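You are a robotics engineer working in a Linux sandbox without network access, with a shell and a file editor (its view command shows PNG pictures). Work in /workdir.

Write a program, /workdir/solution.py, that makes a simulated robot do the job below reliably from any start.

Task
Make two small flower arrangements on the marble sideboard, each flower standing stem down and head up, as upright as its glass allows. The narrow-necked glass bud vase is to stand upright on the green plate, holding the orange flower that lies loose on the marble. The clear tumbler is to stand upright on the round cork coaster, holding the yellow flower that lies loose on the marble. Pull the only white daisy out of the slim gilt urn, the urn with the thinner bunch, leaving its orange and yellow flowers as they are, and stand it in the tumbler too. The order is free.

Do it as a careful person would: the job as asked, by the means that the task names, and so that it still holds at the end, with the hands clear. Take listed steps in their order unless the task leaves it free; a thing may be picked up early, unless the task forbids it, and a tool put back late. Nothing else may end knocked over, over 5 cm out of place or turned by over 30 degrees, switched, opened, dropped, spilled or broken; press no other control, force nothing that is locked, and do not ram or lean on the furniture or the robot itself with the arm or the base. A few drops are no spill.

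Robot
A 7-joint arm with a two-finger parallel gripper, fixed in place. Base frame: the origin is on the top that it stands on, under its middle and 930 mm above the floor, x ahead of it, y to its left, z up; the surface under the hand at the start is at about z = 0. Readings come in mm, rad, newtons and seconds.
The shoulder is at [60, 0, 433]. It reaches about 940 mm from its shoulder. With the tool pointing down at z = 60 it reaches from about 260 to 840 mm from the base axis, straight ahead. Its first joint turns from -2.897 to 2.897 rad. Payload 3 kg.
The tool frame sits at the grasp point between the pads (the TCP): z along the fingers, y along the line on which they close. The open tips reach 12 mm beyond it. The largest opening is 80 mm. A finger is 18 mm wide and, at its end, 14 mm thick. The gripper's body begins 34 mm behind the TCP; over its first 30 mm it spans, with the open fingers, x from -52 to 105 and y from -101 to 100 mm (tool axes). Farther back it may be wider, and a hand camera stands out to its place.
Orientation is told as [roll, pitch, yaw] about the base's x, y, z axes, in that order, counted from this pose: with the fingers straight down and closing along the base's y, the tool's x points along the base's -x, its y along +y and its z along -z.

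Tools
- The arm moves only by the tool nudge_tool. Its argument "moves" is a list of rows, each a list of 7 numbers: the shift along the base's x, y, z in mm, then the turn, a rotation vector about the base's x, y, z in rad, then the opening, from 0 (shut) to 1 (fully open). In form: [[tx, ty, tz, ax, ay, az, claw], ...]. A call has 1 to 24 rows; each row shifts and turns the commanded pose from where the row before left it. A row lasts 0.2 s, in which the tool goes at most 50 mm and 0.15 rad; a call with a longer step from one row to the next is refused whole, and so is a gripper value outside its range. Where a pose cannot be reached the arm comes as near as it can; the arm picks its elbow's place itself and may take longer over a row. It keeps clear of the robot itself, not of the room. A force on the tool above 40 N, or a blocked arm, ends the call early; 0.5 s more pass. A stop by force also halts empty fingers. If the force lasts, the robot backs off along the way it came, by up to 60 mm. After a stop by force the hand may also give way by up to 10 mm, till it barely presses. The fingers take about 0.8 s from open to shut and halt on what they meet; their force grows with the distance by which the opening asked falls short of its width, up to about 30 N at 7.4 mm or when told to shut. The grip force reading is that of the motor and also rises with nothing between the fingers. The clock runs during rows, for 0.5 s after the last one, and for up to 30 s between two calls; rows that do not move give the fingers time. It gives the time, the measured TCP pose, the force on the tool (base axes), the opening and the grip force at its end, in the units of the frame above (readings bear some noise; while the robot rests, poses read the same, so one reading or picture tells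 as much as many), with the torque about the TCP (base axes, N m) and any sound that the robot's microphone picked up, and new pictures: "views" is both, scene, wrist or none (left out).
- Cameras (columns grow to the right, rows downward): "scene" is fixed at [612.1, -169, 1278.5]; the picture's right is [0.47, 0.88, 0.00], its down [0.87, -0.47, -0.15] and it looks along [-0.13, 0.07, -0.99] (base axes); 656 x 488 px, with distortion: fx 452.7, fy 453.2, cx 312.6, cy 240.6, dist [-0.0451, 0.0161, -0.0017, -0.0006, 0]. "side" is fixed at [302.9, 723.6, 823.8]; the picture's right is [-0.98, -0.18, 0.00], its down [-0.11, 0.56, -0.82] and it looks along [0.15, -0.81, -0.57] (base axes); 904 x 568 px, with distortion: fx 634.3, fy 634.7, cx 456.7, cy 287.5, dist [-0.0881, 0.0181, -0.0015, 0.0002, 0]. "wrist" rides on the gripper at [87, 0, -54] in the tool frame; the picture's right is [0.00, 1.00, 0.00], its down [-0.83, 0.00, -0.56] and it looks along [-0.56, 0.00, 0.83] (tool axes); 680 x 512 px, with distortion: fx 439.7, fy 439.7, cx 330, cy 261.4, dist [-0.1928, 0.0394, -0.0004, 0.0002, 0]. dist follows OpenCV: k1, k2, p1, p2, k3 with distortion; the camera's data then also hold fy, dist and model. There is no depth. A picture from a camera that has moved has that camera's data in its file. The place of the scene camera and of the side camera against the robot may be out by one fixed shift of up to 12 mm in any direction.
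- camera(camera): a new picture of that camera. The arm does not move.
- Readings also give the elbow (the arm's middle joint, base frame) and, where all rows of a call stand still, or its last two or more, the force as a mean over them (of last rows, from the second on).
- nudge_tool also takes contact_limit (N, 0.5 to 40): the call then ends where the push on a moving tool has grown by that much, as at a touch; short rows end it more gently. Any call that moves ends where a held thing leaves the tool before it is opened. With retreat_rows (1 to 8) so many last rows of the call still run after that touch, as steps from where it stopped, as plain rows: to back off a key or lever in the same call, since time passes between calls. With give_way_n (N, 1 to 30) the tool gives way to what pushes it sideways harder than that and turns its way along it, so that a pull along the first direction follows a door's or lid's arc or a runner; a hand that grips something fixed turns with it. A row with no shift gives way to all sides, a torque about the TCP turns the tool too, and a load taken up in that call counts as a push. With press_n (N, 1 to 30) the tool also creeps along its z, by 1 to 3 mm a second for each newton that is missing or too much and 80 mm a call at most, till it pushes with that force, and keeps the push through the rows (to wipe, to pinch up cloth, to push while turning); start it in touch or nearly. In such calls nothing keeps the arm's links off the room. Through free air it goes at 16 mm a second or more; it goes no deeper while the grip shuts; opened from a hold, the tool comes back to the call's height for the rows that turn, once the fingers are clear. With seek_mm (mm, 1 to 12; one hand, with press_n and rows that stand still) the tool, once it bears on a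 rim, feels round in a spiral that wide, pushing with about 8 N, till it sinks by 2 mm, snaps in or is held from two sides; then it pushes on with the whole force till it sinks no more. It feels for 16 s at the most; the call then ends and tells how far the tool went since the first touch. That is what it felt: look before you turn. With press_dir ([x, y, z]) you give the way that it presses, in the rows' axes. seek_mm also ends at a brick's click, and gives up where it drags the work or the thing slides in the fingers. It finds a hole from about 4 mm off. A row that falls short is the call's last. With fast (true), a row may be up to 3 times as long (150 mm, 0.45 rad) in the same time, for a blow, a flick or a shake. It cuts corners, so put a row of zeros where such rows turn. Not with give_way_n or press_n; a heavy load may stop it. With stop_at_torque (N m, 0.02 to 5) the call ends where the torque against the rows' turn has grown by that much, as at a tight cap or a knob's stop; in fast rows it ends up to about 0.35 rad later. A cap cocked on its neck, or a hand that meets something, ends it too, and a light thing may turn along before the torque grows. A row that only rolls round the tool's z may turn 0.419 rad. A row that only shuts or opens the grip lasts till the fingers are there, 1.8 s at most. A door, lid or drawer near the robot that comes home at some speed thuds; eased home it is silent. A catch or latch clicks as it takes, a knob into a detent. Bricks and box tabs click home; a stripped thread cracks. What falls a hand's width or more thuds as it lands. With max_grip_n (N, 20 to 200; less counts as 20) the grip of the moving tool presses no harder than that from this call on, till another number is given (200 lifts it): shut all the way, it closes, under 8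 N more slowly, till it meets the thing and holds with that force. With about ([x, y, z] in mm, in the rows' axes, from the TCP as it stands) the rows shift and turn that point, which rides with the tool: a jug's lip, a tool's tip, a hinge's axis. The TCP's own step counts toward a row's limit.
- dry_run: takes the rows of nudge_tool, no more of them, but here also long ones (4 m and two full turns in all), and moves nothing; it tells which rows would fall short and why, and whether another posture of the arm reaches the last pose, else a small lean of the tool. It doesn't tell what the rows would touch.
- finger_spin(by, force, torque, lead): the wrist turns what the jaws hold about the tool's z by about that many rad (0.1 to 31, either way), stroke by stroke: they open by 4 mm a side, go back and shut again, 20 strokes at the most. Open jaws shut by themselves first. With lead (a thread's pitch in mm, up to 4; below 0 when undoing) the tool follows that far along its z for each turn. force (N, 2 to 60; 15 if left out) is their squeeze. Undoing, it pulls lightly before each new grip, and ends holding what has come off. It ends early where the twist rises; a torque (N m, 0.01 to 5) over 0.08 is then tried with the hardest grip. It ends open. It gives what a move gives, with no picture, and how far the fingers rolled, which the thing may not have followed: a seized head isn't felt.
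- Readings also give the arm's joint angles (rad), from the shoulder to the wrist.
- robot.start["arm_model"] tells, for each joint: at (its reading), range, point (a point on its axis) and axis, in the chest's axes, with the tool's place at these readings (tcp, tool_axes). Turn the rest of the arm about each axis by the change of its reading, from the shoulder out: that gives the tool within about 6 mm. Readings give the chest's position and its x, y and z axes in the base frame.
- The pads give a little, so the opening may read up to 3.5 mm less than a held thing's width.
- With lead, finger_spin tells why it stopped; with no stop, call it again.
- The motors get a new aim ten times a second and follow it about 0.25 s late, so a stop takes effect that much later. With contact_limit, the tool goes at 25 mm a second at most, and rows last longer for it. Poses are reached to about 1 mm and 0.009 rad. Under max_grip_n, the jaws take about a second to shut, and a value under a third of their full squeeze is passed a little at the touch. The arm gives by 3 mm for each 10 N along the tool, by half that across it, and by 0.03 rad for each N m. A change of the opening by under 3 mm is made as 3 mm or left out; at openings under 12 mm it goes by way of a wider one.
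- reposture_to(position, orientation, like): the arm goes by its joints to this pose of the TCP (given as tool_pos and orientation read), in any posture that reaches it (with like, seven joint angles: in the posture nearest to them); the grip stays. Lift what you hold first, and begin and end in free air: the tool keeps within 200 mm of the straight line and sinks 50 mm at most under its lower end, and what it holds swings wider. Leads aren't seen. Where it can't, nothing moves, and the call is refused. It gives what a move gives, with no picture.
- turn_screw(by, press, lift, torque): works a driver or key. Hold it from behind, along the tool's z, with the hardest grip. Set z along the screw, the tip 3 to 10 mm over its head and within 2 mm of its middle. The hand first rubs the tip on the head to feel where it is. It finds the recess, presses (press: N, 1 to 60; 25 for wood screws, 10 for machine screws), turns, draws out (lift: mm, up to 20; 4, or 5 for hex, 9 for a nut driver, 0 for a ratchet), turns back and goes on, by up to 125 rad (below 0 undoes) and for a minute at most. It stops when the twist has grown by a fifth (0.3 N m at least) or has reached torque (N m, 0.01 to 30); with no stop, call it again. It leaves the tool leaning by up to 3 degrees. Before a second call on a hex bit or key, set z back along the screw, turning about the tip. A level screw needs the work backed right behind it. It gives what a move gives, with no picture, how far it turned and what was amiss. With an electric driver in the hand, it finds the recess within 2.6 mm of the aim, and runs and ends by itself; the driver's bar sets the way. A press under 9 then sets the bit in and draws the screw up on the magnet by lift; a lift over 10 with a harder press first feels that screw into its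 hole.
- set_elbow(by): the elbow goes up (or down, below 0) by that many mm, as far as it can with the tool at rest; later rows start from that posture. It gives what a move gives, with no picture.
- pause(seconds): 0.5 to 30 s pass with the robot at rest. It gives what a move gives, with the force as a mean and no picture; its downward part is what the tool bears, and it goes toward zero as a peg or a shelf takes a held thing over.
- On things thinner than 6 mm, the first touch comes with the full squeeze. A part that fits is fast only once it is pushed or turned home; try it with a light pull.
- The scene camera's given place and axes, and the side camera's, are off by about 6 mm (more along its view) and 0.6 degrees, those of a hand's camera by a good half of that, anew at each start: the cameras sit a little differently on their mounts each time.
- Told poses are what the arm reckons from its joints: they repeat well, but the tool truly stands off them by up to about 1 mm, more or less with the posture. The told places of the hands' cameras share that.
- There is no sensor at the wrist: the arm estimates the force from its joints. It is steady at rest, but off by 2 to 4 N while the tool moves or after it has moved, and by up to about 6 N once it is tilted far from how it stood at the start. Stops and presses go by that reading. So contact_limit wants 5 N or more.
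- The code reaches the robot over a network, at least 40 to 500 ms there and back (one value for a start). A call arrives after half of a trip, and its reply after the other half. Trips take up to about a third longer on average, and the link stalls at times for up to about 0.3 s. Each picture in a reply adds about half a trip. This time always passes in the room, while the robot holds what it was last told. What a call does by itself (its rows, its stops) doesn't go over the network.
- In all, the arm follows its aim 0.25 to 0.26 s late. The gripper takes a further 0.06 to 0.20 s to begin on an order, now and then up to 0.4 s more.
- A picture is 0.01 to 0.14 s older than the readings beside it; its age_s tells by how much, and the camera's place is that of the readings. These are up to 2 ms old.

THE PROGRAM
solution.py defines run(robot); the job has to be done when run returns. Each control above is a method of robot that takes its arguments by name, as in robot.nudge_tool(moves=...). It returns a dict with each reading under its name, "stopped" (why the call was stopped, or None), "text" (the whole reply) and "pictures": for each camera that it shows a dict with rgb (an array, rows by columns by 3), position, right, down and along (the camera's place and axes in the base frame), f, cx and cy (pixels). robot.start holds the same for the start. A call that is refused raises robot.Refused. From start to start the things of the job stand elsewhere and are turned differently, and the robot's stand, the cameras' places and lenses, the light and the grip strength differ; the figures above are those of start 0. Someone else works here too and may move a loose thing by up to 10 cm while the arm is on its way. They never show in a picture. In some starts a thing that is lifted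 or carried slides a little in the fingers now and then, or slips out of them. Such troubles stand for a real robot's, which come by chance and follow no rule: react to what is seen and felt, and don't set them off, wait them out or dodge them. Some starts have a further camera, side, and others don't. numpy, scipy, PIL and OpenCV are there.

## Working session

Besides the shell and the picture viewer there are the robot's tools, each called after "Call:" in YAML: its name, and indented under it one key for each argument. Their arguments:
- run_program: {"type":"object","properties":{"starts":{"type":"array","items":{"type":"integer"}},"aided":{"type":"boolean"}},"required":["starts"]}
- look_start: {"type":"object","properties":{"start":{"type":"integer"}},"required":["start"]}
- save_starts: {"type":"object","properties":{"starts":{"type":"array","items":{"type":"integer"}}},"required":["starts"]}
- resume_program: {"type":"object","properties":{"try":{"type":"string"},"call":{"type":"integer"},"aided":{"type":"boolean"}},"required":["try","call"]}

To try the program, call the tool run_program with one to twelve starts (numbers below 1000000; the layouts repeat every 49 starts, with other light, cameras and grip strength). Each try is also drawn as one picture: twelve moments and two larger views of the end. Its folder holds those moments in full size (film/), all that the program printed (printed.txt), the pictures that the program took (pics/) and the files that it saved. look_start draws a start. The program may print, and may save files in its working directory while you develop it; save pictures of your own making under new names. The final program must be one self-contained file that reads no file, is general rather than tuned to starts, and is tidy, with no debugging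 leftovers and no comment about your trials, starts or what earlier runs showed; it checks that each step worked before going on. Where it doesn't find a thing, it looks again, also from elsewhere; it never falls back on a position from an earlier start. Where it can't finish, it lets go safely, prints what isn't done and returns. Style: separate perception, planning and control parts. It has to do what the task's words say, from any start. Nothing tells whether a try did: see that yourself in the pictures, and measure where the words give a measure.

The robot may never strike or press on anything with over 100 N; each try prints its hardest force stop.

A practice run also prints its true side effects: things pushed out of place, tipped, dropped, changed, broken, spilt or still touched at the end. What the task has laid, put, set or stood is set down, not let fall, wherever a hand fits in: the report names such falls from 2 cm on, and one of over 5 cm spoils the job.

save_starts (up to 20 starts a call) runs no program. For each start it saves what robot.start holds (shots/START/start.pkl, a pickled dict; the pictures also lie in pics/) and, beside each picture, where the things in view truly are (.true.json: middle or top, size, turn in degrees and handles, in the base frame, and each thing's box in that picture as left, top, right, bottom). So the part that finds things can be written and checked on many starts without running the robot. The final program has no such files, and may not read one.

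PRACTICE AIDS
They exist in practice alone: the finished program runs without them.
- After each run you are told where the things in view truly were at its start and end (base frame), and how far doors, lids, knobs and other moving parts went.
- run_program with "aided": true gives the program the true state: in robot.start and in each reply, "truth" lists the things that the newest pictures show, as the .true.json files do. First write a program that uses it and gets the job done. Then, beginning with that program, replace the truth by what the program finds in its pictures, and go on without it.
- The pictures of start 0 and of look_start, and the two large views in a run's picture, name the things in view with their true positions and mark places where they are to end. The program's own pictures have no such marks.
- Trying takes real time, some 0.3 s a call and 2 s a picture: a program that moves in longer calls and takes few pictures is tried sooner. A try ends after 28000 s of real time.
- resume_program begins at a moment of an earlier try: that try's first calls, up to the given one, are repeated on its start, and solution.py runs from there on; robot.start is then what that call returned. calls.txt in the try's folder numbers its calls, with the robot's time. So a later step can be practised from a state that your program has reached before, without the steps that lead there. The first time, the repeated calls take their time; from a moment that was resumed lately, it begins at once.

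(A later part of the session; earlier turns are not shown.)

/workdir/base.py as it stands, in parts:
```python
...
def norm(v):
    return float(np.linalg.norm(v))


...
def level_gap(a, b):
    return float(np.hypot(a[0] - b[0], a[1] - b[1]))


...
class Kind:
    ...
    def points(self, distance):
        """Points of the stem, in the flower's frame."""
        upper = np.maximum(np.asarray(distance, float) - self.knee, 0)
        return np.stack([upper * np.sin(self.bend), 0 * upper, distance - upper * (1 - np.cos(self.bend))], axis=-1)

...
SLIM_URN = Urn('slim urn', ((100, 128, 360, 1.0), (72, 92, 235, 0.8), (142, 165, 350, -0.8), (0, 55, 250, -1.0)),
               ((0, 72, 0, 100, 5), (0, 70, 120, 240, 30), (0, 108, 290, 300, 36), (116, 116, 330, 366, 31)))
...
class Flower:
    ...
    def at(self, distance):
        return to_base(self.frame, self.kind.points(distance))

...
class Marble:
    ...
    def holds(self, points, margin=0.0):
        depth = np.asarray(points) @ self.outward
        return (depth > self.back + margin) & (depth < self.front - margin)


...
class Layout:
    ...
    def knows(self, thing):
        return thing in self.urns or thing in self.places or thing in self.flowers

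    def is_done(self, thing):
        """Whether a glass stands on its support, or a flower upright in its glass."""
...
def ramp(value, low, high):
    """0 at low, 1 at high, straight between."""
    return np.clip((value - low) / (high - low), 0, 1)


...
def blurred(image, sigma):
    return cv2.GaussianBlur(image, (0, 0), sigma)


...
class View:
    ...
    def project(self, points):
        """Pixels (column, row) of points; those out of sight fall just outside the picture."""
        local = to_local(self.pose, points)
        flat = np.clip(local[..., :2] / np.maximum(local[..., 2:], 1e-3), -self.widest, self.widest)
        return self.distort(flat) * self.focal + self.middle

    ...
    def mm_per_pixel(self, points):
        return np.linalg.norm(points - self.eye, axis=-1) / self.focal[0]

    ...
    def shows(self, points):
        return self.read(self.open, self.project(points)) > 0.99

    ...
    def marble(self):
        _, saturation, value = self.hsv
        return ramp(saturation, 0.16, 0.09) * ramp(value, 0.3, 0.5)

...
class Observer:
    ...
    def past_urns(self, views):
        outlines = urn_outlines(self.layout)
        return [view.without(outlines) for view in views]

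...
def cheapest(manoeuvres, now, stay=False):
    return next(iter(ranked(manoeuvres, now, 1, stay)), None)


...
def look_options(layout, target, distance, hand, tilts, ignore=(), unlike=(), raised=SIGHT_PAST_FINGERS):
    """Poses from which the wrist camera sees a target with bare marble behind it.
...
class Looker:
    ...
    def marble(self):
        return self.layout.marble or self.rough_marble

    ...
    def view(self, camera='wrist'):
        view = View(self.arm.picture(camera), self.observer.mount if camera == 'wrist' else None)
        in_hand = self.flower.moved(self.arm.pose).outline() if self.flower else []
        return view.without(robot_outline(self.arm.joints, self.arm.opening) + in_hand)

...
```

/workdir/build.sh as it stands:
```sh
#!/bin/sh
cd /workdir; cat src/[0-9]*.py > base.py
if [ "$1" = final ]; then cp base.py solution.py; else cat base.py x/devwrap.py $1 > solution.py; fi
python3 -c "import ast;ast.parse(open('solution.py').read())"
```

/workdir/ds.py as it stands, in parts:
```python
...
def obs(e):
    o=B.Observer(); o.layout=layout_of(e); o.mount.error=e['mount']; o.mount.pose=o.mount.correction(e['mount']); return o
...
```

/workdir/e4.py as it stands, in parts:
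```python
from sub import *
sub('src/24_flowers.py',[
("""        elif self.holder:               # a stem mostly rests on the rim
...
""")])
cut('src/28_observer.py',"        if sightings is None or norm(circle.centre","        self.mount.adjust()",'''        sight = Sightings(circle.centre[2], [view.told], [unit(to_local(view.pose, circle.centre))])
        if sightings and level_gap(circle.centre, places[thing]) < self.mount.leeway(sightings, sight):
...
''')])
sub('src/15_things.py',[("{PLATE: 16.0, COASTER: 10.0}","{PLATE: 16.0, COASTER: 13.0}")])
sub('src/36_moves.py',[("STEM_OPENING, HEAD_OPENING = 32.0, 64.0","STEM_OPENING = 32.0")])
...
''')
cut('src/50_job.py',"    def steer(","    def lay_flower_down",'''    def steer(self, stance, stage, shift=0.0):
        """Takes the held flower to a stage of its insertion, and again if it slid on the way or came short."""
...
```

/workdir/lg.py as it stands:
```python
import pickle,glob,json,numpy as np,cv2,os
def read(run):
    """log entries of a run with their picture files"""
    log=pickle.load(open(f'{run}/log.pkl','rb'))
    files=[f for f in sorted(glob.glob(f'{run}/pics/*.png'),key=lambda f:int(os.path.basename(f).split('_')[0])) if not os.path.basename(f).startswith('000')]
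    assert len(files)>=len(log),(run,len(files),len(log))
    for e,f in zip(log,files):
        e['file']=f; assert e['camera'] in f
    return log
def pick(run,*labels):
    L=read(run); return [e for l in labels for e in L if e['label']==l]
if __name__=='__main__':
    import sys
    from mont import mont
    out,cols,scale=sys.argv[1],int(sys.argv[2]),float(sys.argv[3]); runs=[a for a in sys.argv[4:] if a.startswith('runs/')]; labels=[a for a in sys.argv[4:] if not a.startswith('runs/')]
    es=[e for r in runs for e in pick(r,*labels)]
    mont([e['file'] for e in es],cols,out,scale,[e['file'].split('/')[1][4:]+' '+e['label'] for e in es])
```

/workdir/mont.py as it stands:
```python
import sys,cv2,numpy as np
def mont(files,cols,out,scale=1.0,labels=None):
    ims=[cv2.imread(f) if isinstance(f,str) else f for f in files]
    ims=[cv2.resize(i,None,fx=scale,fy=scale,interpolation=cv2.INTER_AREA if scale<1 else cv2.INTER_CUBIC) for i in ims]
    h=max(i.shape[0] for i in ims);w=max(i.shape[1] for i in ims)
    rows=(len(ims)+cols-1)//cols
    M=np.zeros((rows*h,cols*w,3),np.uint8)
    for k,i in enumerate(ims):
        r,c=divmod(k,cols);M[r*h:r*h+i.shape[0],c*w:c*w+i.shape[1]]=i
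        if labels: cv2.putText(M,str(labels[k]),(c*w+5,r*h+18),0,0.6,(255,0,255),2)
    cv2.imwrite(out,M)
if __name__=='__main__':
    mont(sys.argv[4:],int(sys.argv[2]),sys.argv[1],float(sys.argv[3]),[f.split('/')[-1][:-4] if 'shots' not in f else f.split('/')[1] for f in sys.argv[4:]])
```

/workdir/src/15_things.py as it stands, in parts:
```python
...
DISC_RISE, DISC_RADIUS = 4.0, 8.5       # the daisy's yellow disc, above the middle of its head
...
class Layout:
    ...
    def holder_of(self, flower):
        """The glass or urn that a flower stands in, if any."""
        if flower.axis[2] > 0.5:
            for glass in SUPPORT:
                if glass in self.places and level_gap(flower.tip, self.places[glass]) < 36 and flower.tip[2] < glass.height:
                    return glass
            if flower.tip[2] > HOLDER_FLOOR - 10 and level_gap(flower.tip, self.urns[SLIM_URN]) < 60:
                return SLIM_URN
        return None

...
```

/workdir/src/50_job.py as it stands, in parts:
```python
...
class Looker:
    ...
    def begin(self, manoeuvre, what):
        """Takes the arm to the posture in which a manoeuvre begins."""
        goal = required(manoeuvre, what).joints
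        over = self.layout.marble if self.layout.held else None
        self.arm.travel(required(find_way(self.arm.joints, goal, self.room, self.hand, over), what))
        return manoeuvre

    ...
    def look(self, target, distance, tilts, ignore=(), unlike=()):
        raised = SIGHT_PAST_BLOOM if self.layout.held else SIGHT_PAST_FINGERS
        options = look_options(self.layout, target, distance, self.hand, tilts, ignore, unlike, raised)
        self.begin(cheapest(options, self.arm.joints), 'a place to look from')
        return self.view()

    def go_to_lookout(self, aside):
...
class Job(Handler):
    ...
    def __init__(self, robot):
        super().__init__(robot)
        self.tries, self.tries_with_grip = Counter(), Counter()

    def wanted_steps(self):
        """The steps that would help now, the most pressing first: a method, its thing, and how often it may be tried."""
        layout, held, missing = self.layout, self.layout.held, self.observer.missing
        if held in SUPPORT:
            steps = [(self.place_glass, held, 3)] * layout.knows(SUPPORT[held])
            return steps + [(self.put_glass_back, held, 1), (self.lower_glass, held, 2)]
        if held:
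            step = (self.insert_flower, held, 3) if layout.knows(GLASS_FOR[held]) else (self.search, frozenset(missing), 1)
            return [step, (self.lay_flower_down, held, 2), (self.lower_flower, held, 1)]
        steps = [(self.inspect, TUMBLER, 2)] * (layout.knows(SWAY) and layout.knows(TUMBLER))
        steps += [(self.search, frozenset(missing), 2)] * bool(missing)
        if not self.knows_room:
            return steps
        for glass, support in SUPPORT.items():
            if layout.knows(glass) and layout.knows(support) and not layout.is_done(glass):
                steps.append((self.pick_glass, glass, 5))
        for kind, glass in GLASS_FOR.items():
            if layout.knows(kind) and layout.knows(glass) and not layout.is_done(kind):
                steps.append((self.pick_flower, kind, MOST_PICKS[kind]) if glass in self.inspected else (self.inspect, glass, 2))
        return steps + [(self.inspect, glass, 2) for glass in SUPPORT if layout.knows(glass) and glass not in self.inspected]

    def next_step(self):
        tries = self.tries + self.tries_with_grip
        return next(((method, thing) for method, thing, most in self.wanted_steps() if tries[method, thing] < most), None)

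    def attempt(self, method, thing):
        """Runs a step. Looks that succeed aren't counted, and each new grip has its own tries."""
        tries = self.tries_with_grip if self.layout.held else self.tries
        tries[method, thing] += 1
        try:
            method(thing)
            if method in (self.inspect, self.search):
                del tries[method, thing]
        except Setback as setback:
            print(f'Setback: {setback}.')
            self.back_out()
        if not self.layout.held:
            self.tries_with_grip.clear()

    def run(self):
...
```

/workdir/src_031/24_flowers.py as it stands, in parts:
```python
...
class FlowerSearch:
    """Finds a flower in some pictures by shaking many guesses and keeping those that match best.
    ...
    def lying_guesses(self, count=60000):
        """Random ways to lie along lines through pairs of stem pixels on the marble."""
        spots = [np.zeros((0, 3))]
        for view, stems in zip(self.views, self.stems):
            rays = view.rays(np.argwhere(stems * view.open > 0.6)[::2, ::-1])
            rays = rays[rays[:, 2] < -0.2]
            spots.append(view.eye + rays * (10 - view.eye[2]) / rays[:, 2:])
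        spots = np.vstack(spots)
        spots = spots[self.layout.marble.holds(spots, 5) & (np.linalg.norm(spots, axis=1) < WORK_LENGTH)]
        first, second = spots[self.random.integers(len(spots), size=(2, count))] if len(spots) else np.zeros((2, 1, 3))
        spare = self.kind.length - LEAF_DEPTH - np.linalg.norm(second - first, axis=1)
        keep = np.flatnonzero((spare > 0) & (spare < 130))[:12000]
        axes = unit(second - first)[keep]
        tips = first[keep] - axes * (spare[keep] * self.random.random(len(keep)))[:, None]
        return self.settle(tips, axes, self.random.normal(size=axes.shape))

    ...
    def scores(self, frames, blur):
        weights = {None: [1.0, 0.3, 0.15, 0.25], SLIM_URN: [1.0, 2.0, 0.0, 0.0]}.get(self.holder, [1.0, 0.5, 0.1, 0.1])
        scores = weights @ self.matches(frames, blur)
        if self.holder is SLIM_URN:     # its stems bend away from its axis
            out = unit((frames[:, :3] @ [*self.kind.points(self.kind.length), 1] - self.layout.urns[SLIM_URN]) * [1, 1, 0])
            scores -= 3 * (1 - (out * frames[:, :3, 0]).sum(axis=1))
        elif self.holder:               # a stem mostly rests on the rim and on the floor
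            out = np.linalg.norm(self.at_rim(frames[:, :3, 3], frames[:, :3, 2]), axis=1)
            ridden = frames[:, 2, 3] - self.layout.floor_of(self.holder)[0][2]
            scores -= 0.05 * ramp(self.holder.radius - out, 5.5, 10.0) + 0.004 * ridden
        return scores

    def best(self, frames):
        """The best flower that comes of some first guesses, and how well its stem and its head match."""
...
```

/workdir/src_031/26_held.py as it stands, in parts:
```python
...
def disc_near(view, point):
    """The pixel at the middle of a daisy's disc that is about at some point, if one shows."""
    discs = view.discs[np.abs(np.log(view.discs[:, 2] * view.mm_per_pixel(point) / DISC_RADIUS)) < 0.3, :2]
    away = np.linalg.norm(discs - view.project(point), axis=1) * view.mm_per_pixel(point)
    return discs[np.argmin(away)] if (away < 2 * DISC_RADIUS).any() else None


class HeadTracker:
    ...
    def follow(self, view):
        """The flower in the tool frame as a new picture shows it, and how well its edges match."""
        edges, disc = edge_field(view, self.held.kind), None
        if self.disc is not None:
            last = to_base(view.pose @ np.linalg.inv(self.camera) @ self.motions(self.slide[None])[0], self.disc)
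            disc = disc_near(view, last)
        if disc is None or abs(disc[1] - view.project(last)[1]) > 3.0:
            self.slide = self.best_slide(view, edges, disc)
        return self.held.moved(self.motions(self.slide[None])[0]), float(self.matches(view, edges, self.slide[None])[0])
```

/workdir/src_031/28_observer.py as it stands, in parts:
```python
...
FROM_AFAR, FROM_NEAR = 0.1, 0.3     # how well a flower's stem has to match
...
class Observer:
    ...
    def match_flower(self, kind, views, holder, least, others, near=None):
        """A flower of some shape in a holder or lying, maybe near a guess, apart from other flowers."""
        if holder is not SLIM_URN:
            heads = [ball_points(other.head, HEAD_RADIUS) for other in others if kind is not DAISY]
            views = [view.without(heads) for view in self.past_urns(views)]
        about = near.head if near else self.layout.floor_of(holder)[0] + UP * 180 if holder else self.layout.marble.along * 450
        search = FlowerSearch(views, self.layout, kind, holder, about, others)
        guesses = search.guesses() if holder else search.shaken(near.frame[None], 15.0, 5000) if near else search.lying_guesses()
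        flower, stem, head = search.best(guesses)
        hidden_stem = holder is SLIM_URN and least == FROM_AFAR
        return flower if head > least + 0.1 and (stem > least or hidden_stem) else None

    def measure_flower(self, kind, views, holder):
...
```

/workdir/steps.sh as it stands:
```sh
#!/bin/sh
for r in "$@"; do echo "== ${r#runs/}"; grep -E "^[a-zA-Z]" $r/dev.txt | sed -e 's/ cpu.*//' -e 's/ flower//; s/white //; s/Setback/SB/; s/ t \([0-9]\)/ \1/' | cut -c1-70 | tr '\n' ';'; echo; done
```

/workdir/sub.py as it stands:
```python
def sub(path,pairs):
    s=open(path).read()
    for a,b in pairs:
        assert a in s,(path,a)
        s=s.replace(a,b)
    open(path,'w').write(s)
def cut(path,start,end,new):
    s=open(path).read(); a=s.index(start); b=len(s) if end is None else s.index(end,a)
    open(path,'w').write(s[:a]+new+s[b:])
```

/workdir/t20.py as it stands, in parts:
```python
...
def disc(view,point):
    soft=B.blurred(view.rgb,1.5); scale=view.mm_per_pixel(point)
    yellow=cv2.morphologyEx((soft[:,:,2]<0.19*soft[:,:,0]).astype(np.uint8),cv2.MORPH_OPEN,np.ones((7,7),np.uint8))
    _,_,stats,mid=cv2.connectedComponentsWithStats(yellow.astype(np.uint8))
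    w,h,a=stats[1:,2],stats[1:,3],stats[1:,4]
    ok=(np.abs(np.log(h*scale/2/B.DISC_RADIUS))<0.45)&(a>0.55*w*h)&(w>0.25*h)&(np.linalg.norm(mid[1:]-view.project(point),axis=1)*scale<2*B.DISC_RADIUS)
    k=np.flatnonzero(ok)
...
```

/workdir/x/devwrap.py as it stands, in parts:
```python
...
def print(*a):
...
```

```bash
cd /workdir && python3 - <<'E'
from sub import *
sub('src/26_held.py',[('''    """The pixel at the middle of a daisy's disc that is about at some point, if one shows."""
    discs = view.discs[np.abs(np.log(view.discs[:, 2] * view.mm_per_pixel(point) / DISC_RADIUS)) < 0.3, :2]
    away = np.linalg.norm(discs - view.project(point), axis=1) * view.mm_per_pixel(point)
    return discs[np.argmin(away)] if (away < 2 * DISC_RADIUS).any() else None
''','''    """The pixel at the middle of a held daisy's disc that is about at some point; even in shade it has next to no blue."""
    red, _, blue = cv2.split(blurred(view.rgb, 1.5))
    yellow = cv2.morphologyEx((blue < 0.19 * red).astype(np.uint8), cv2.MORPH_OPEN, np.ones((7, 7), np.uint8))
    _, _, stats, middles = cv2.connectedComponentsWithStats(yellow)
    size = 2 * DISC_RADIUS / view.mm_per_pixel(point)
    for (_, _, width, height, area), middle in zip(stats[1:], middles[1:]):
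        if 0.65 * size < height < 1.5 * size and area > 0.55 * width * height and norm(middle - view.project(point)) < size:
            return middle
    return None
'''),("abs(disc[1] - view.project(last)[1]) > 3.0","abs(disc[1] - view.project(last)[1]) > 5.0")])
sub('src/15_things.py',[("level_gap(flower.tip, self.places[glass]) < 36 and","level_gap(flower.tip, self.places[glass]) < 48 and")])
E
./steps.sh runs/027_start7 runs/027_start0 runs/027_start3 runs/031_start9 runs/031_start10; grep -n "daisy" runs/027_start7/dev.txt | tail -40 | cut -c1-200
```

```text
== 027_start7
search  1;pick_glass bud vase 12;place_glass bud vase 42;pick_glass tumbler 58;place_glass tumbler 80;inspect tumbler 93;pick_flower daisy 104;insert_flower daisy 139;inspect tumbler 182;SB: not seen in the tumbler: daisy.;search  207;inspect tumbler 222;pick_flower daisy 236;SB: the daisy is not where it was.;search  264;pick_flower daisy 277;SB: the daisy is not where it was.;search  302;pick_flower daisy 313;SB: the daisy is not where it was.;search  337;pick_flower daisy 349;SB: the daisy is not where it was.;search  373;pick_flower daisy 384;SB: the daisy has moved.;pick_flower yellow 404;insert_flower yellow 424;inspect tumbler 471;inspect bud vase 482;pick_flower orange 492;insert_flower orange 512;inspect tumbler 552;inspect bud vase 565;go_to_lookout  580;Not done: the daisy does not stand upright in the tumbler.;END 587.8;
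== 027_start0
search  1;pick_glass bud vase 15;place_glass bud vase 49;pick_glass tumbler 64;place_glass tumbler 90;inspect tumbler 103;pick_flower daisy 116;insert_flower daisy 151;inspect tumbler 192;pick_flower yellow 204;insert_flower yellow 232;inspect tumbler 287;pick_flower daisy 299;insert_flower daisy 328;inspect tumbler 367;pick_flower yellow 379;insert_flower yellow 419;inspect tumbler 473;SB: not seen in the tumbler: daisy.;search  496;inspect tumbler 513;SB: not seen in the tumbler: daisy.;search  542;inspect bud vase 556;pick_flower orange 569;insert_flower orange 595;inspect bud vase 636;go_to_lookout  646;Not done: the daisy does not stand upright in the tumbler.;END 656.1;
== 027_start3
search  1;pick_glass bud vase 14;place_glass bud vase 46;pick_glass tumbler 62;place_glass tumbler 93;inspect tumbler 108;pick_flower daisy 118;insert_flower daisy 151;inspect tumbler 193;pick_flower yellow 206;insert_flower yellow 232;inspect tumbler 285;SB: not seen in the tumbler: yellow.;search  313;inspect tumbler 325;pick_flower daisy 338;insert_flower daisy 369;inspect tumbler 408;SB: not seen in the tumbler: daisy.;search  432;inspect tumbler 441;pick_flower daisy 454;insert_flower daisy 488;inspect tumbler 525;pick_flower yellow 538;insert_flower yellow 559;inspect tumbler 608;pick_flower daisy 618;insert_flower daisy 653;inspect tumbler 696;pick_flower yellow 710;SB: no way was found to take the yellow.;pick_flower yellow 728;SB: no way was found to take the yellow.;pick_flower yellow 739;SB: no way was found to take the yellow.;pick_flower yellow 749;SB: no way was found to take the yellow.;pick_flower yellow 760;SB: no way was found to take the yellow.;pick_flower yellow 770;SB: no way was found to take the yellow.;pick_flower yellow 780;SB: no way was found to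 take the yellow.;inspect bud vase 791;pick_flower orange 803;insert_flower orange 830;inspect tumbler 868;SB: not seen in the tumbler: daisy.;search  891;inspect tumbler 913;pick_flower daisy 928;SB: the fingers missed the daisy.;inspect tumbler 961;pick_flower daisy 973;SB: no way was found to take the daisy.;inspect bud vase 983;go_to_lookout  997;Not done: the daisy does not stand upright in the tumbler; the yellow ;END 1002.1;
== 031_start9
search  1;pick_glass tumbler 18;place_glass tumbler 58;inspect tumbler 72;pick_flower daisy 83;insert_flower daisy 129;inspect tumbler 186;SB: not seen in the tumbler: daisy.;search  216;inspect tumbler 231;pick_flower daisy 247;SB: no way was found to take the daisy.;END 261.7;
== 031_start10
search  1;pick_glass tumbler 17;place_glass tumbler 50;inspect tumbler 63;pick_flower daisy 74;SB: the daisy has moved.;pick_flower daisy 109;SB: the daisy has moved.;END 128.7;
132:      match white daisy None 3 0.39 0.53 tilt 78.9 tip [ 444.6 -216.4    2.5] true tilt 85 off [118.7 125.4  11.5]
133:pick_flower white daisy t 277 cpu 20 mount [-3.5  2.5  4.6 -0.3  0.2 -0. ]
138:      match white daisy None 2 0.06 0.62 tilt 84.6 tip [ 445.7 -223.     2.5] true tilt 85 off [126.9 128.1   0.2]
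139:      match white daisy None 1 0.07 0.60 tilt 89.5 tip [ 148.7 -357.5    2.5] true tilt 85 off [ -5.1 -19.8  -9.5]
142:      match white daisy None 3 0.13 0.56 tilt 81.7 tip [ 523.1 -288.6    2.5] true tilt 85 off [123.6 150.3   6. ]
143:      match white daisy None 1 0.72 0.05 tilt 86.1 tip [ 470.2 -804.1    2.5] 
146:      match white daisy None 4 0.11 0.57 tilt 82.5 tip [ 524.3 -289.1    2.5] true tilt 85 off [123.8 149.2   4.4]
147:      match white daisy None 1 0.16 0.47 tilt 90.0 tip [ 412.7 -288.2    2.5] true tilt 85 off [121.9  81.8 -10.5]
148:Setback: the white daisy is not where it was.
153:      match white daisy slim urn 3 0.69 0.00 tilt 0.9 tip [-45.   -0.2   0. ] 
154:      match white daisy tumbler 3 0.17 0.02 tilt 25.3 tip [31.6  5.3  0. ] 
155:      match white daisy None 3 0.39 0.60 tilt 79.3 tip [ 450.6 -222.5    2.5] true tilt 85 off [124.4 119.2  10.8]
156:pick_flower white daisy t 313 cpu 25 mount [-3.5  2.5  4.6 -0.3  0.2 -0. ]
161:      match white daisy None 2 0.28 0.57 tilt 90.0 tip [ 498.4 -219.     2.5] true tilt 85 off [173.7 127.3 -10.5]
162:      match white daisy None 1 0.07 0.60 tilt 80.4 tip [ 150.3 -357.9    2.5] true tilt 85 off [ -9.6 -15.4   8.6]
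165:      match white daisy None 3 0.09 0.63 tilt 84.4 tip [ 482.4 -248.2    2.5] true tilt 85 off [166.  105.    0.7]
166:      match white daisy None 1 0.77 0.05 tilt 86.0 tip [ 470.1 -804.9    2.5] 
169:      match white daisy None 4 0.08 0.60 tilt 82.5 tip [ 486.3 -251.4    2.5] true tilt 85 off [170.5 101.7   4.4]
170:      match white daisy None 1 0.14 0.53 tilt 90.0 tip [ 412.8 -287.     2.5] true tilt 85 off [122.   83.  -10.5]
171:Setback: the white daisy is not where it was.
176:      match white daisy slim urn 3 0.68 0.00 tilt 0.9 tip [-45.   -0.1   0. ] 
177:      match white daisy tumbler 3 0.17 0.00 tilt 25.7 tip [31.8  4.   0. ] 
178:      match white daisy None 3 0.38 0.56 tilt 79.2 tip [ 450.8 -221.5    2.5] true tilt 85 off [124.4 120.   11. ]
179:pick_flower white daisy t 349 cpu 30 mount [-3.5  2.5  4.6 -0.3  0.2 -0. ]
184:      match white daisy None 2 0.08 0.63 tilt 81.0 tip [ 469.7 -230.2    2.5] true tilt 85 off [164.8 130.4   7.5]
185:      match white daisy None 1 0.07 0.61 tilt 84.5 tip [ 151.  -360.5    2.5] true tilt 85 off [-23.5  -3.5   0.5]
188:      match white daisy None 3 0.13 0.56 tilt 81.6 tip [ 525.2 -290.9    2.5] true tilt 85 off [126.3 148.4   6.3]
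189:      match white daisy None 1 0.75 0.11 tilt 78.9 tip [ 471.1 -802.7    2.5] 
192:      match white daisy None 4 0.11 0.58 tilt 81.8 tip [ 525.1 -290.8    2.5] true tilt 85 off [126.3 148.7   5.8]
193:      match white daisy None 1 0.16 0.51 tilt 90.0 tip [ 412.5 -287.4    2.5] true tilt 85 off [123.4  83.4 -10.5]
194:Setback: the white daisy is not where it was.
199:      match white daisy slim urn 3 0.57 0.00 tilt 0.9 tip [ 36.  -23.8   0. ] 
200:      match white daisy tumbler 3 0.17 0.01 tilt 25.3 tip [31.6  4.8  0. ] 
201:      match white daisy None 3 0.38 0.56 tilt 79.2 tip [ 459.4 -230.8    2.5] true tilt 85 off [133.1 110.8  10.9]
202:pick_flower white daisy t 384 cpu 34 mount [-3.5  2.5  4.6 -0.3  0.2 -0. ]
207:      match white daisy None 2 0.27 0.55 tilt 79.4 tip [ 411.5 -184.1    2.5] true tilt 85 off [ 86.5 159.   10.6]
208:      match white daisy None 1 0.62 0.58 tilt 79.0 tip [ 529.1 -301.8    2.5] true tilt 85 off [118.9 125.9  11.4]
209:      begin take the white daisy cost 3.7 posture off 0.04
212:Setback: the white daisy has moved.
299:Not done: the white daisy does not stand upright in the tumbler.
```

```bash
cd /workdir && python3 - <<'E'
from mont import mont
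import lg,numpy as np
L=lg.read('runs/027_start7')
es=[e for e in L if 205<e['t']<265]
for e in es: print(e['label'],e['t'],[(t['centre'],t.get('tilt'),t.get('yaw')) for t in e['things'] if 'daisy' in t['name']])
es=es[:9]
mont([e['file'] for e in es],3,'/tmp/a.png',0.8,[e['label'] for e in es])
E
```

```text
34 look<study 207.4 [([535.0, -683.0, 10.0], 80, 10.0), ([614.0, -818.0, 253.0], 1, 135.0)]
35 surveys<search 218.2 [([535.0, -683.0, 10.0], 80, 10.0)]
36 surveys<search 219.1 [([535.0, -683.0, 10.0], 80, 10.0)]
37 surveys<search 221.9 [([535.0, -683.0, 10.0], 80, 10.0)]
38 look<locate 229.8 [([535.0, -683.0, 10.0], 80, 10.0)]
39 look<locate 235.8 [([535.0, -683.0, 10.0], 80, 10.0)]
40 look<study 243.4 [([535.0, -683.0, 10.0], 80, 10.0)]
41 look<study 249.0 [([535.0, -683.0, 10.0], 80, 10.0)]
42 look<study 256.3 [([535.0, -683.0, 10.0], 80, 10.0)]
43 look<study 263.6 [([535.0, -683.0, 10.0], 80, 10.0)]
```

View /tmp/a.png

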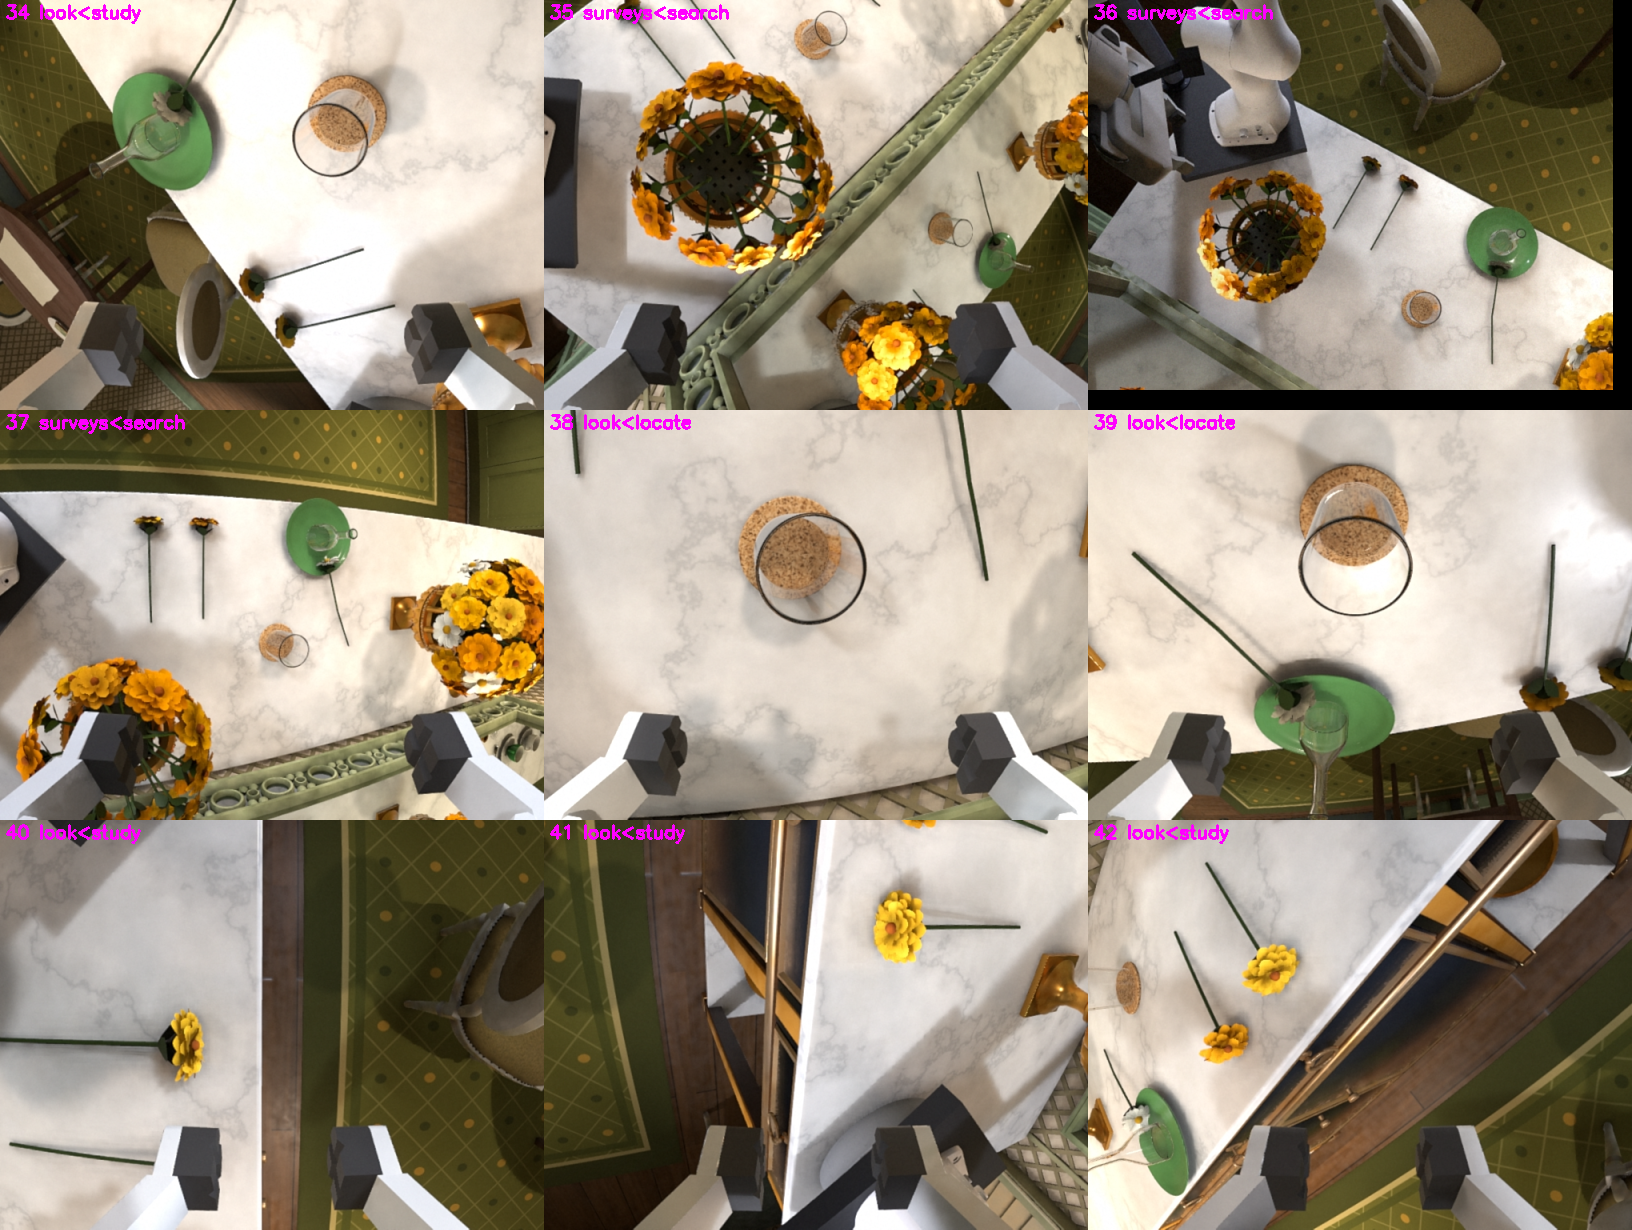

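```bash
cd /workdir && grep -l "slipped" runs/*/dev.txt runs/*/printed.txt 2>/dev/null; for r in runs/023_start1 runs/025_start1 runs/025_start6 runs/025_start7 runs/026_start1 runs/026_start7 runs/024_start6; do echo == $r; ls $r; grep -i -h "slip\|fell\|drop" $r/*.txt | cut -c1-250 | head -5; done; cat tl.py
```

```text
runs/025_start1/dev.txt
runs/025_start6/dev.txt
runs/031_start14/dev.txt
== runs/023_start1
calls.txt
dev.txt
film
film.png
log.pkl
pics
printed.txt
solution.py
== runs/025_start1
calls.txt
dev.txt
film
film.png
log.pkl
pics
printed.txt
solution.py
# setback the yellow flower has slipped
== runs/025_start6
calls.txt
dev.txt
film
film.png
log.pkl
pics
printed.txt
solution.py
# setback the yellow flower has slipped
== runs/025_start7
calls.txt
dev.txt
film
film.png
log.pkl
pics
printed.txt
solution.py
== runs/026_start1
calls.txt
dev.txt
feel.pkl
film
film.png
log.pkl
pics
printed.txt
solution.py
== runs/026_start7
calls.txt
dev.txt
feel.pkl
film
film.png
log.pkl
pics
printed.txt
solution.py
== runs/024_start6
calls.txt
dev.txt
film
film.png
log.pkl
pics
printed.txt
solution.py
import sys
from ds import *
def line(e):
    T=[t for t in e['things'] if t['name']=='tumbler' and 'centre' in t]
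    c=np.array(T[0]['centre']) if T else None
    ref=e['places'].get('tumbler')
    out=f"{e['label'][:26]:26s} t{e['t']:.0f} "+(f"glass {c[:2]-ref[:2]} {T[0].get('tilt')}" if T and ref is not None else '')
    for t in e['things']:
        if 'silk' in t['name'] and 'centre' in t and ref is not None and B.level_gap(np.array(t['centre']),ref)<130 and t['centre'][2]>60:
            d=np.array(t['centre'])-(c if T else ref)
            out+=f" | {t['name'][-5:]} r {np.hypot(*d[:2]):.0f} az {np.degrees(B.bearing(d)):.0f} z {t['centre'][2]:.0f} tilt {t.get('tilt')} turn {t.get('turn',t.get('yaw'))}"
    return out
if __name__=='__main__':
    r=sys.argv[1]; t0,t1=map(float,sys.argv[2:4])
    for e in lg.read(r):
        if t0<=e['t']<=t1: print(line(e))
```

```bash
cd /workdir && for r in runs/025_start1 runs/025_start6; do echo == $r; grep -B14 -A22 "has slipped" $r/dev.txt | cut -c1-170; done
```

```text
== runs/025_start1
# T1 28.5 32 az -105 fing 0 tip [28.7 -0.4] rim [32.3 -0.4] z -1.7 held 1(34,1) 3(36,0) 3(36,0) glass [ 4.4 -0.9]
   [44 follow_flower] t 179 open 1.6
      track [ 3.4  0.  -9.5 -0.4 -4.3] 0.20 tilt 6.9 true tilt 3 off [ 2.7 11.   0.3]
   [45 ] t 181 open 1.2
   [46 follow_flower<steer] t 183 open 1.6
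      track [ 3.4  0.1 -9.4 -0.3 -5.7] 0.19 tilt 10.0 true tilt 7 off [ 2.8 10.7  0.2]
   [47 follow_flower<steer] t 186 open 1.2
      track [  2.8   0.3 -13.5  -0.4  -2.8] 0.12 tilt 8.4 true tilt 3 off [ 3.2 13.  -1.4]
   [48 follow_flower<steer] t 189 open 1.6
      track [ 6.6 -0.2 -2.  -0.8  1.8] 0.12 tilt 7.3 true tilt 3 off [-1.2 -1.1  2.2]
   [49 follow_flower<steer] t 194 open 1.6
      track [  0.5   0.1 -30.6  -0.5   0.5] 0.10 tilt 33.3 true tilt 15 off [ 5.8 25.4  4.9]
   [50 follow_flower<steer] t 202 open 1.6
      track [ -5.6   0.  -14.   -0.1  -0.1] 0.06 tilt 12.4 true tilt 2 off [ -1.9  -8.4 -11. ]
# setback the yellow flower has slipped
   [51 follow_flower<approach_glass] t 208 open 1.6
      track [  9.   -0.1 -11.1  -0.1   2.8] 0.09 tilt 8.9 true tilt 23 off [-0.5 -3.   1.3]
# setback a move ended early (the held thing left the tool; the commanded pose is now the measured one)
search  t 213 cpu 24 mount [-2.8  0.2  3.6 -0.2  0.2 -0.2]
   [52 surveys<search] t 222 open 31.9
      CHANGED tumbler [ 690. -243.   52.] -> [ 698. -238.   52.] 0
   [53 surveys<search] t 223 open 31.9
   [54 surveys<search] t 226 open 31.9
      match yellow flower tumbler 3 0.23 0.00 tilt 28.3 tip [27.6 14.2  0. ] 
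      match yellow flower None 3 0.44 0.70 tilt 86.7 tip [718.5  50.    9.8] true tilt 90 off [ 4.1  0.5 -5.6]
inspect tumbler t 226 cpu 26 mount [-2.8  0.2  3.6 -0.2  0.2 -0.2]
   [55 look<locate] t 233 open 31.9
      spot tumbler True [ 694.2 -237.7    6. ] err [-3.8  0.3]
   [56 look<locate] t 239 open 31.9
      spot tumbler True [ 696.6 -237.6    6. ] err [-1.4  0.4]
      spot cork coaster True [ 691.8 -234.3    0. ] err [0.8 1.7]
      spot cork coaster True [ 691.5 -234.8    0. ] err [0.5 1.2]
pick_flower yellow flower t 239 cpu 26 mount [-2.8  0.3  2.9 -0.2  0.2 -0.1]
   [57 look<study] t 244 open 31.9
      match yellow flower None 1 0.77 0.75 tilt 86.6 tip [713.1  49.5   9.4] true tilt 90 off [-0.6 -1.  -5.8]
   [58 pick_flower] t 247 open 31.9
      shows_flower True
== runs/025_start6
   [76 follow_flower<steer] t 326 open 1.3
      track [-1.2  0.1 -4.4  0.1 -8.3] 0.36 tilt 1.7 true tilt 1 off [1.9 5.3 1.4]
   [77 follow_flower<steer] t 329 open 1.3
      track [-1.2  0.1 -4.4  0.  -8.3] 0.37 tilt 1.5 true tilt 1 off [1.9 5.5 0.7]
      touch True short 10.7 stopped in row 8: the force on the tool changed by as much as was asked; the commanded pose now lies on the row's line, as far along as the to
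   [78 follow_flower<seat_flower] t 333 open 1.3
      track [-1.2  0.1 -4.4 -0.  -6.4] 0.37 tilt 1.6 true tilt 1 off [1.2 5.5 1.4]
   [79 _state] t 334 open 1.3
   [80 _state] t 337 open 32.5
   [81 _state] t 344 open 32.5
   [82 ] t 344 open 32.5
# T1 29 31 az -105 fing 0 tip [28.4 -0.1] rim [30.5  0.2] z -0.0 held 1(32,0) 4(37,-2) 4(37,-2) glass [5.1 0.3]
   [83 follow_flower] t 347 open 0.0
      track [ -1.1   0.1 -15.   -0.2  -4.6] 0.06 tilt 11.8 true tilt 44 off [ 7.6 29.2 21.4]
# setback the yellow flower has slipped
search  t 350 cpu 38 mount [ 0.9 -2.2 -1.2  0.1  0.1 -0.1]
   [84 surveys<search] t 360 open 31.9
   [85 surveys<search] t 361 open 31.9
   [86 surveys<search] t 365 open 31.9
      match yellow flower tumbler 3 0.54 0.87 tilt 42.8 tip [14.2 25.2  0. ] true tilt 44 off [  4.6   0.5 -10. ]
inspect tumbler t 365 cpu 39 mount [ 0.9 -2.2 -1.2  0.1  0.1 -0.1]
   [87 look<locate] t 370 open 31.9
      spot tumbler True [641.9 -95.2   6. ] err [0.9 3.8]
   [88 look<locate] t 376 open 31.9
      spot tumbler True [641.6 -95.8   6. ] err [0.6 3.2]
      match yellow flower tumbler 2 0.37 0.84 tilt 38.7 tip [14.3 10.9  0. ] true tilt 44 off [ 2.3 -8.3 -4.7]
pick_flower yellow flower t 376 cpu 39 mount [ 1.  -2.2 -1.1  0.1  0.1 -0.1]
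   [89 look<study] t 384 open 31.9
   [90 look<study] t 391 open 31.9
      match yellow flower tumbler 2 0.56 0.56 tilt 37.5 tip [ 6.3 18.5  0. ] true tilt 44 off [ 0.  -0.5 -3.2]
   [91 pick_flower] t 395 open 31.9
      shows_flower True
      match yellow flower tumbler 3 0.59 0.64 tilt 37.6 tip [ 5.8 17.6  0. ] true tilt 44 off [-0.1 -1.6 -3.3]
   [92 pick_flower] t 403 open 2.3
   [93 follow_flower<approach_glass] t 408 open 2.3
      track [-0. -0.  0. -0.  0.] 0.57 tilt 37.5 true tilt 44 off [-0.5 -1.1 -2.9]
   [94 look<locate] t 412 open 2.3
```

```bash
cd /workdir && python3 - <<'E'
from sub import *
sub('src/24_flowers.py',[('''            scores -= 0.05 * ramp(self.holder.radius - out, 5.5, 10.0) + 0.004 * ridden
''','''            scores -= 0.05 * ramp(self.holder.radius - out, 5.5, 10.0) + 0.004 * ridden
        else:                           # the marble's edges look like stems
            scores -= ~self.layout.marble.holds(frames[:, :3] @ [*self.kind.points(self.kind.knee), 1], 30)
'''),("spots[self.layout.marble.holds(spots, 5) &","spots[self.layout.marble.holds(spots, 20) &")])
E
./build.sh; cat > t22.py <<'E'
from ds import *
for r in ('runs/027_start7','runs/027_start3','runs/031_start9','runs/027_start0'):
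    L=lg.read(r)
    ks=[k for k,e in enumerate(L) if 'surveys' in e['label'] and e['camera']=='scene' and e['t']>100]
    for k in ks:
        o=obs(L[k+1]); vs=[view(e,o.mount) for e in L[k-1:k+2]]
        t=[(t['centre'],t.get('tilt'),t.get('yaw')) for t in L[k]['things'] if 'daisy' in t['name']]
        if B.DAISY in o.layout.flowers: continue
        vs=o.past_urns(vs)
        S=B.FlowerSearch(vs,o.layout,B.DAISY,None,o.layout.marble.along*450,o.layout.flowers.values())
        g=S.lying_guesses(); f,s,h=S.best(g)
        print(r,k,t[:1],len(g),f.at(114.5),f.tip,f.head,round(s,2),round(h,2))
E
python3 t22.py
```

```text
runs/027_start7 36 [([535.0, -683.0, 10.0], 80, 10.0)] 12000 [ 513.9 -698.1    2.5] [ 471.9 -804.7    2.5] [ 567.8 -564.5   33.2] 0.54 0.54
runs/027_start7 45 [([535.0, -683.0, 10.0], 80, 10.0)] 12000 [ 502.6 -696.2   22. ] [ 472.2 -804.9    2.5] [ 568.4 -564.9   33.7] 0.58 0.54
runs/027_start7 52 [([535.0, -683.0, 10.0], 80, 10.0)] 11867 [ 513.9 -698.9    2.5] [ 471.8 -805.4    2.5] [ 567.6 -565.1   33.2] 0.54 0.54
runs/027_start7 59 [([535.0, -683.0, 10.0], 80, 10.0)] 11617 [ 502.8 -695.6   21.6] [ 472.3 -804.3    2.5] [ 569.  -564.4   33.5] 0.57 0.51
runs/027_start7 66 [([535.0, -683.0, 10.0], 80, 10.0)] 12000 [ 513.6 -698.6    2.5] [ 471.7 -805.1    2.5] [ 567.3 -564.8   33.2] 0.52 0.54
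runs/027_start3 67 [([573.0, -124.0, 0.0], 78, -103.0)] 11881 [ 598.8 -118.3   24.3] [ 710.8 -127.7    2.5] [ 451.4 -115.6   23.1] 0.78 0.53
runs/027_start3 140 [([464.0, -113.0, 58.0], 107, -48.0)] 9936 [ 456.9 -108.3   22. ] [456.4   4.5   2.5] [ 482.6 -253.3   28.9] 0.4 0.2
runs/031_start9 32 [([468.0, -582.0, 6.0], 78, 85.0)] 8050 [ 456.4 -592.1    4.9] [ 366.2 -662.7    2.5] [ 558.3 -489.4   32.7] 0.4 0.55
runs/027_start0 73 [([776.0, -146.0, 51.0], 104, 126.0)] 9962 [ 806.3 -146.6   25.7] [ 918.4 -145.8    2.5] [ 659.9 -163.6   29.2] 0.46 0.02
runs/027_start0 80 [([776.0, -146.0, 51.0], 104, 126.0)] 10251 [ 806.9 -146.7   25.8] [ 919.  -145.5    2.5] [ 660.6 -163.7   29.2] 0.47 0.02
```

```bash
cd /workdir && grep -A28 "^pick_flower white daisy t 74" runs/031_start10/dev.txt | cut -c1-170; python3 - <<'E'
from mont import mont
import lg,numpy as np
L=lg.read('runs/031_start10')
es=[e for e in L if e['t']>75][:6]
mont([e['file'] for e in es],3,'/tmp/a.png',0.7,[e['label'] for e in es])
E
```

```text
pick_flower white daisy t 74 cpu 6 mount [-1.5 -2.1  3.1 -0.1 -0.3 -0. ]
   [12 look<study] t 80 open 31.9
   [13 look<study] t 87 open 31.9
      match white daisy slim urn 2 0.21 0.83 tilt 0.9 tip [-1.  16.6  0. ] true tilt 1 off [ -0.4 -28.  -20.5]
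   [14 look<study] t 94 open 31.9
      match white daisy slim urn 3 0.24 0.79 tilt 0.9 tip [-2.5 17.1  0. ] true tilt 1 off [ -1.9 -27.5 -20.5]
   [15 look<study] t 101 open 31.9
      match white daisy slim urn 4 0.33 0.75 tilt 0.9 tip [-0.3 16.8  0. ] true tilt 1 off [  0.2 -27.9 -20.5]
   [16 pick_flower] t 109 open 31.9
      shows_flower True
      match white daisy slim urn 5 0.30 0.71 tilt 0.9 tip [-0.7 16.   0. ] true tilt 1 off [ -0.2 -28.7 -20.5]
Setback: the white daisy has moved.
pick_flower white daisy t 109 cpu 10 mount [-1.5 -2.1  3.1 -0.1 -0.3 -0. ]
   [17 look<study] t 116 open 31.9
   [18 look<study] t 122 open 31.9
      match white daisy slim urn 2 0.31 0.99 tilt 0.9 tip [-3.4 16.5  0. ] true tilt 1 off [ -2.7 -28.2 -20.5]
   [19 pick_flower] t 127 open 31.9
      shows_flower True
      match white daisy slim urn 3 0.19 0.90 tilt 0.9 tip [-1.7 15.8  0. ] true tilt 1 off [ -1.1 -28.8 -20.5]
Setback: the white daisy has moved.
   [20 ] t 129 open 31.9
END t 128.7
```

View /tmp/a.png

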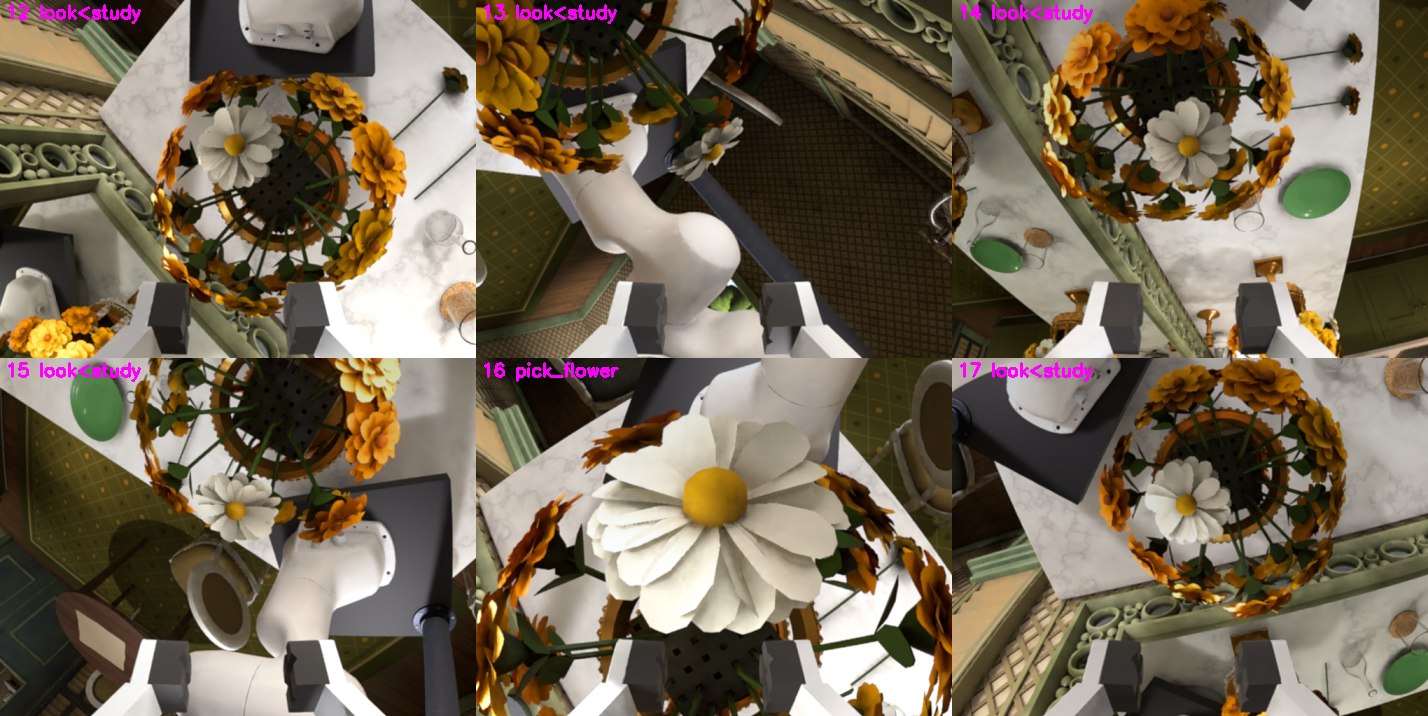

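```bash
cd /workdir && python3 - <<'E'
from sub import *
sub('src/28_observer.py',[('''        hidden_stem = holder is SLIM_URN and least == FROM_AFAR
        return flower if head > least + 0.1 and (stem > least or hidden_stem) else None
''','''        return flower if head > least + 0.1 and (stem > least or holder is SLIM_URN) else None    # a bunch hides its stems
''')])
sub('src/50_job.py',[('''        options = look_options(self.layout, target, distance, self.hand, tilts, ignore, unlike, raised)
        self.begin(cheapest(options, self.arm.joints), 'a place to look from')
        return self.view()
''','''        plans = (cheapest(look_options(self.layout, target, distance * more, self.hand, tilts, ignore, unlike, raised), self.arm.joints)
                 for more in (1.0, 1.3, 1.7))
        self.begin(next(filter(None, plans), None), 'a place to look from')
        return self.view()
'''),
('''        self.tries, self.tries_with_grip = Counter(), Counter()
''','''        self.picks, self.tries = Counter(), Counter()   # of other steps than picks, since the hand last took or left anything
'''),
('''            if layout.knows(kind) and layout.knows(glass) and not layout.is_done(kind):
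''','''            if layout.knows(kind) and layout.is_done(glass) and not layout.is_done(kind):
'''),
('''        tries = self.tries + self.tries_with_grip
''','''        tries = self.picks + self.tries
'''),
('''        """Runs a step. Looks that succeed aren't counted, and each new grip has its own tries."""
        tries = self.tries_with_grip if self.layout.held else self.tries
        tries[method, thing] += 1
''','''        """Runs a step and counts it, unless it is a look that succeeds."""
        held, tries = self.layout.held, self.picks if method in (self.pick_glass, self.pick_flower) else self.tries
        tries[method, thing] += 1
'''),
('''        if not self.layout.held:
            self.tries_with_grip.clear()
''','''        if self.layout.held is not held:
            self.tries.clear()
''')])
E
./build.sh
```

```text
(no output)
```

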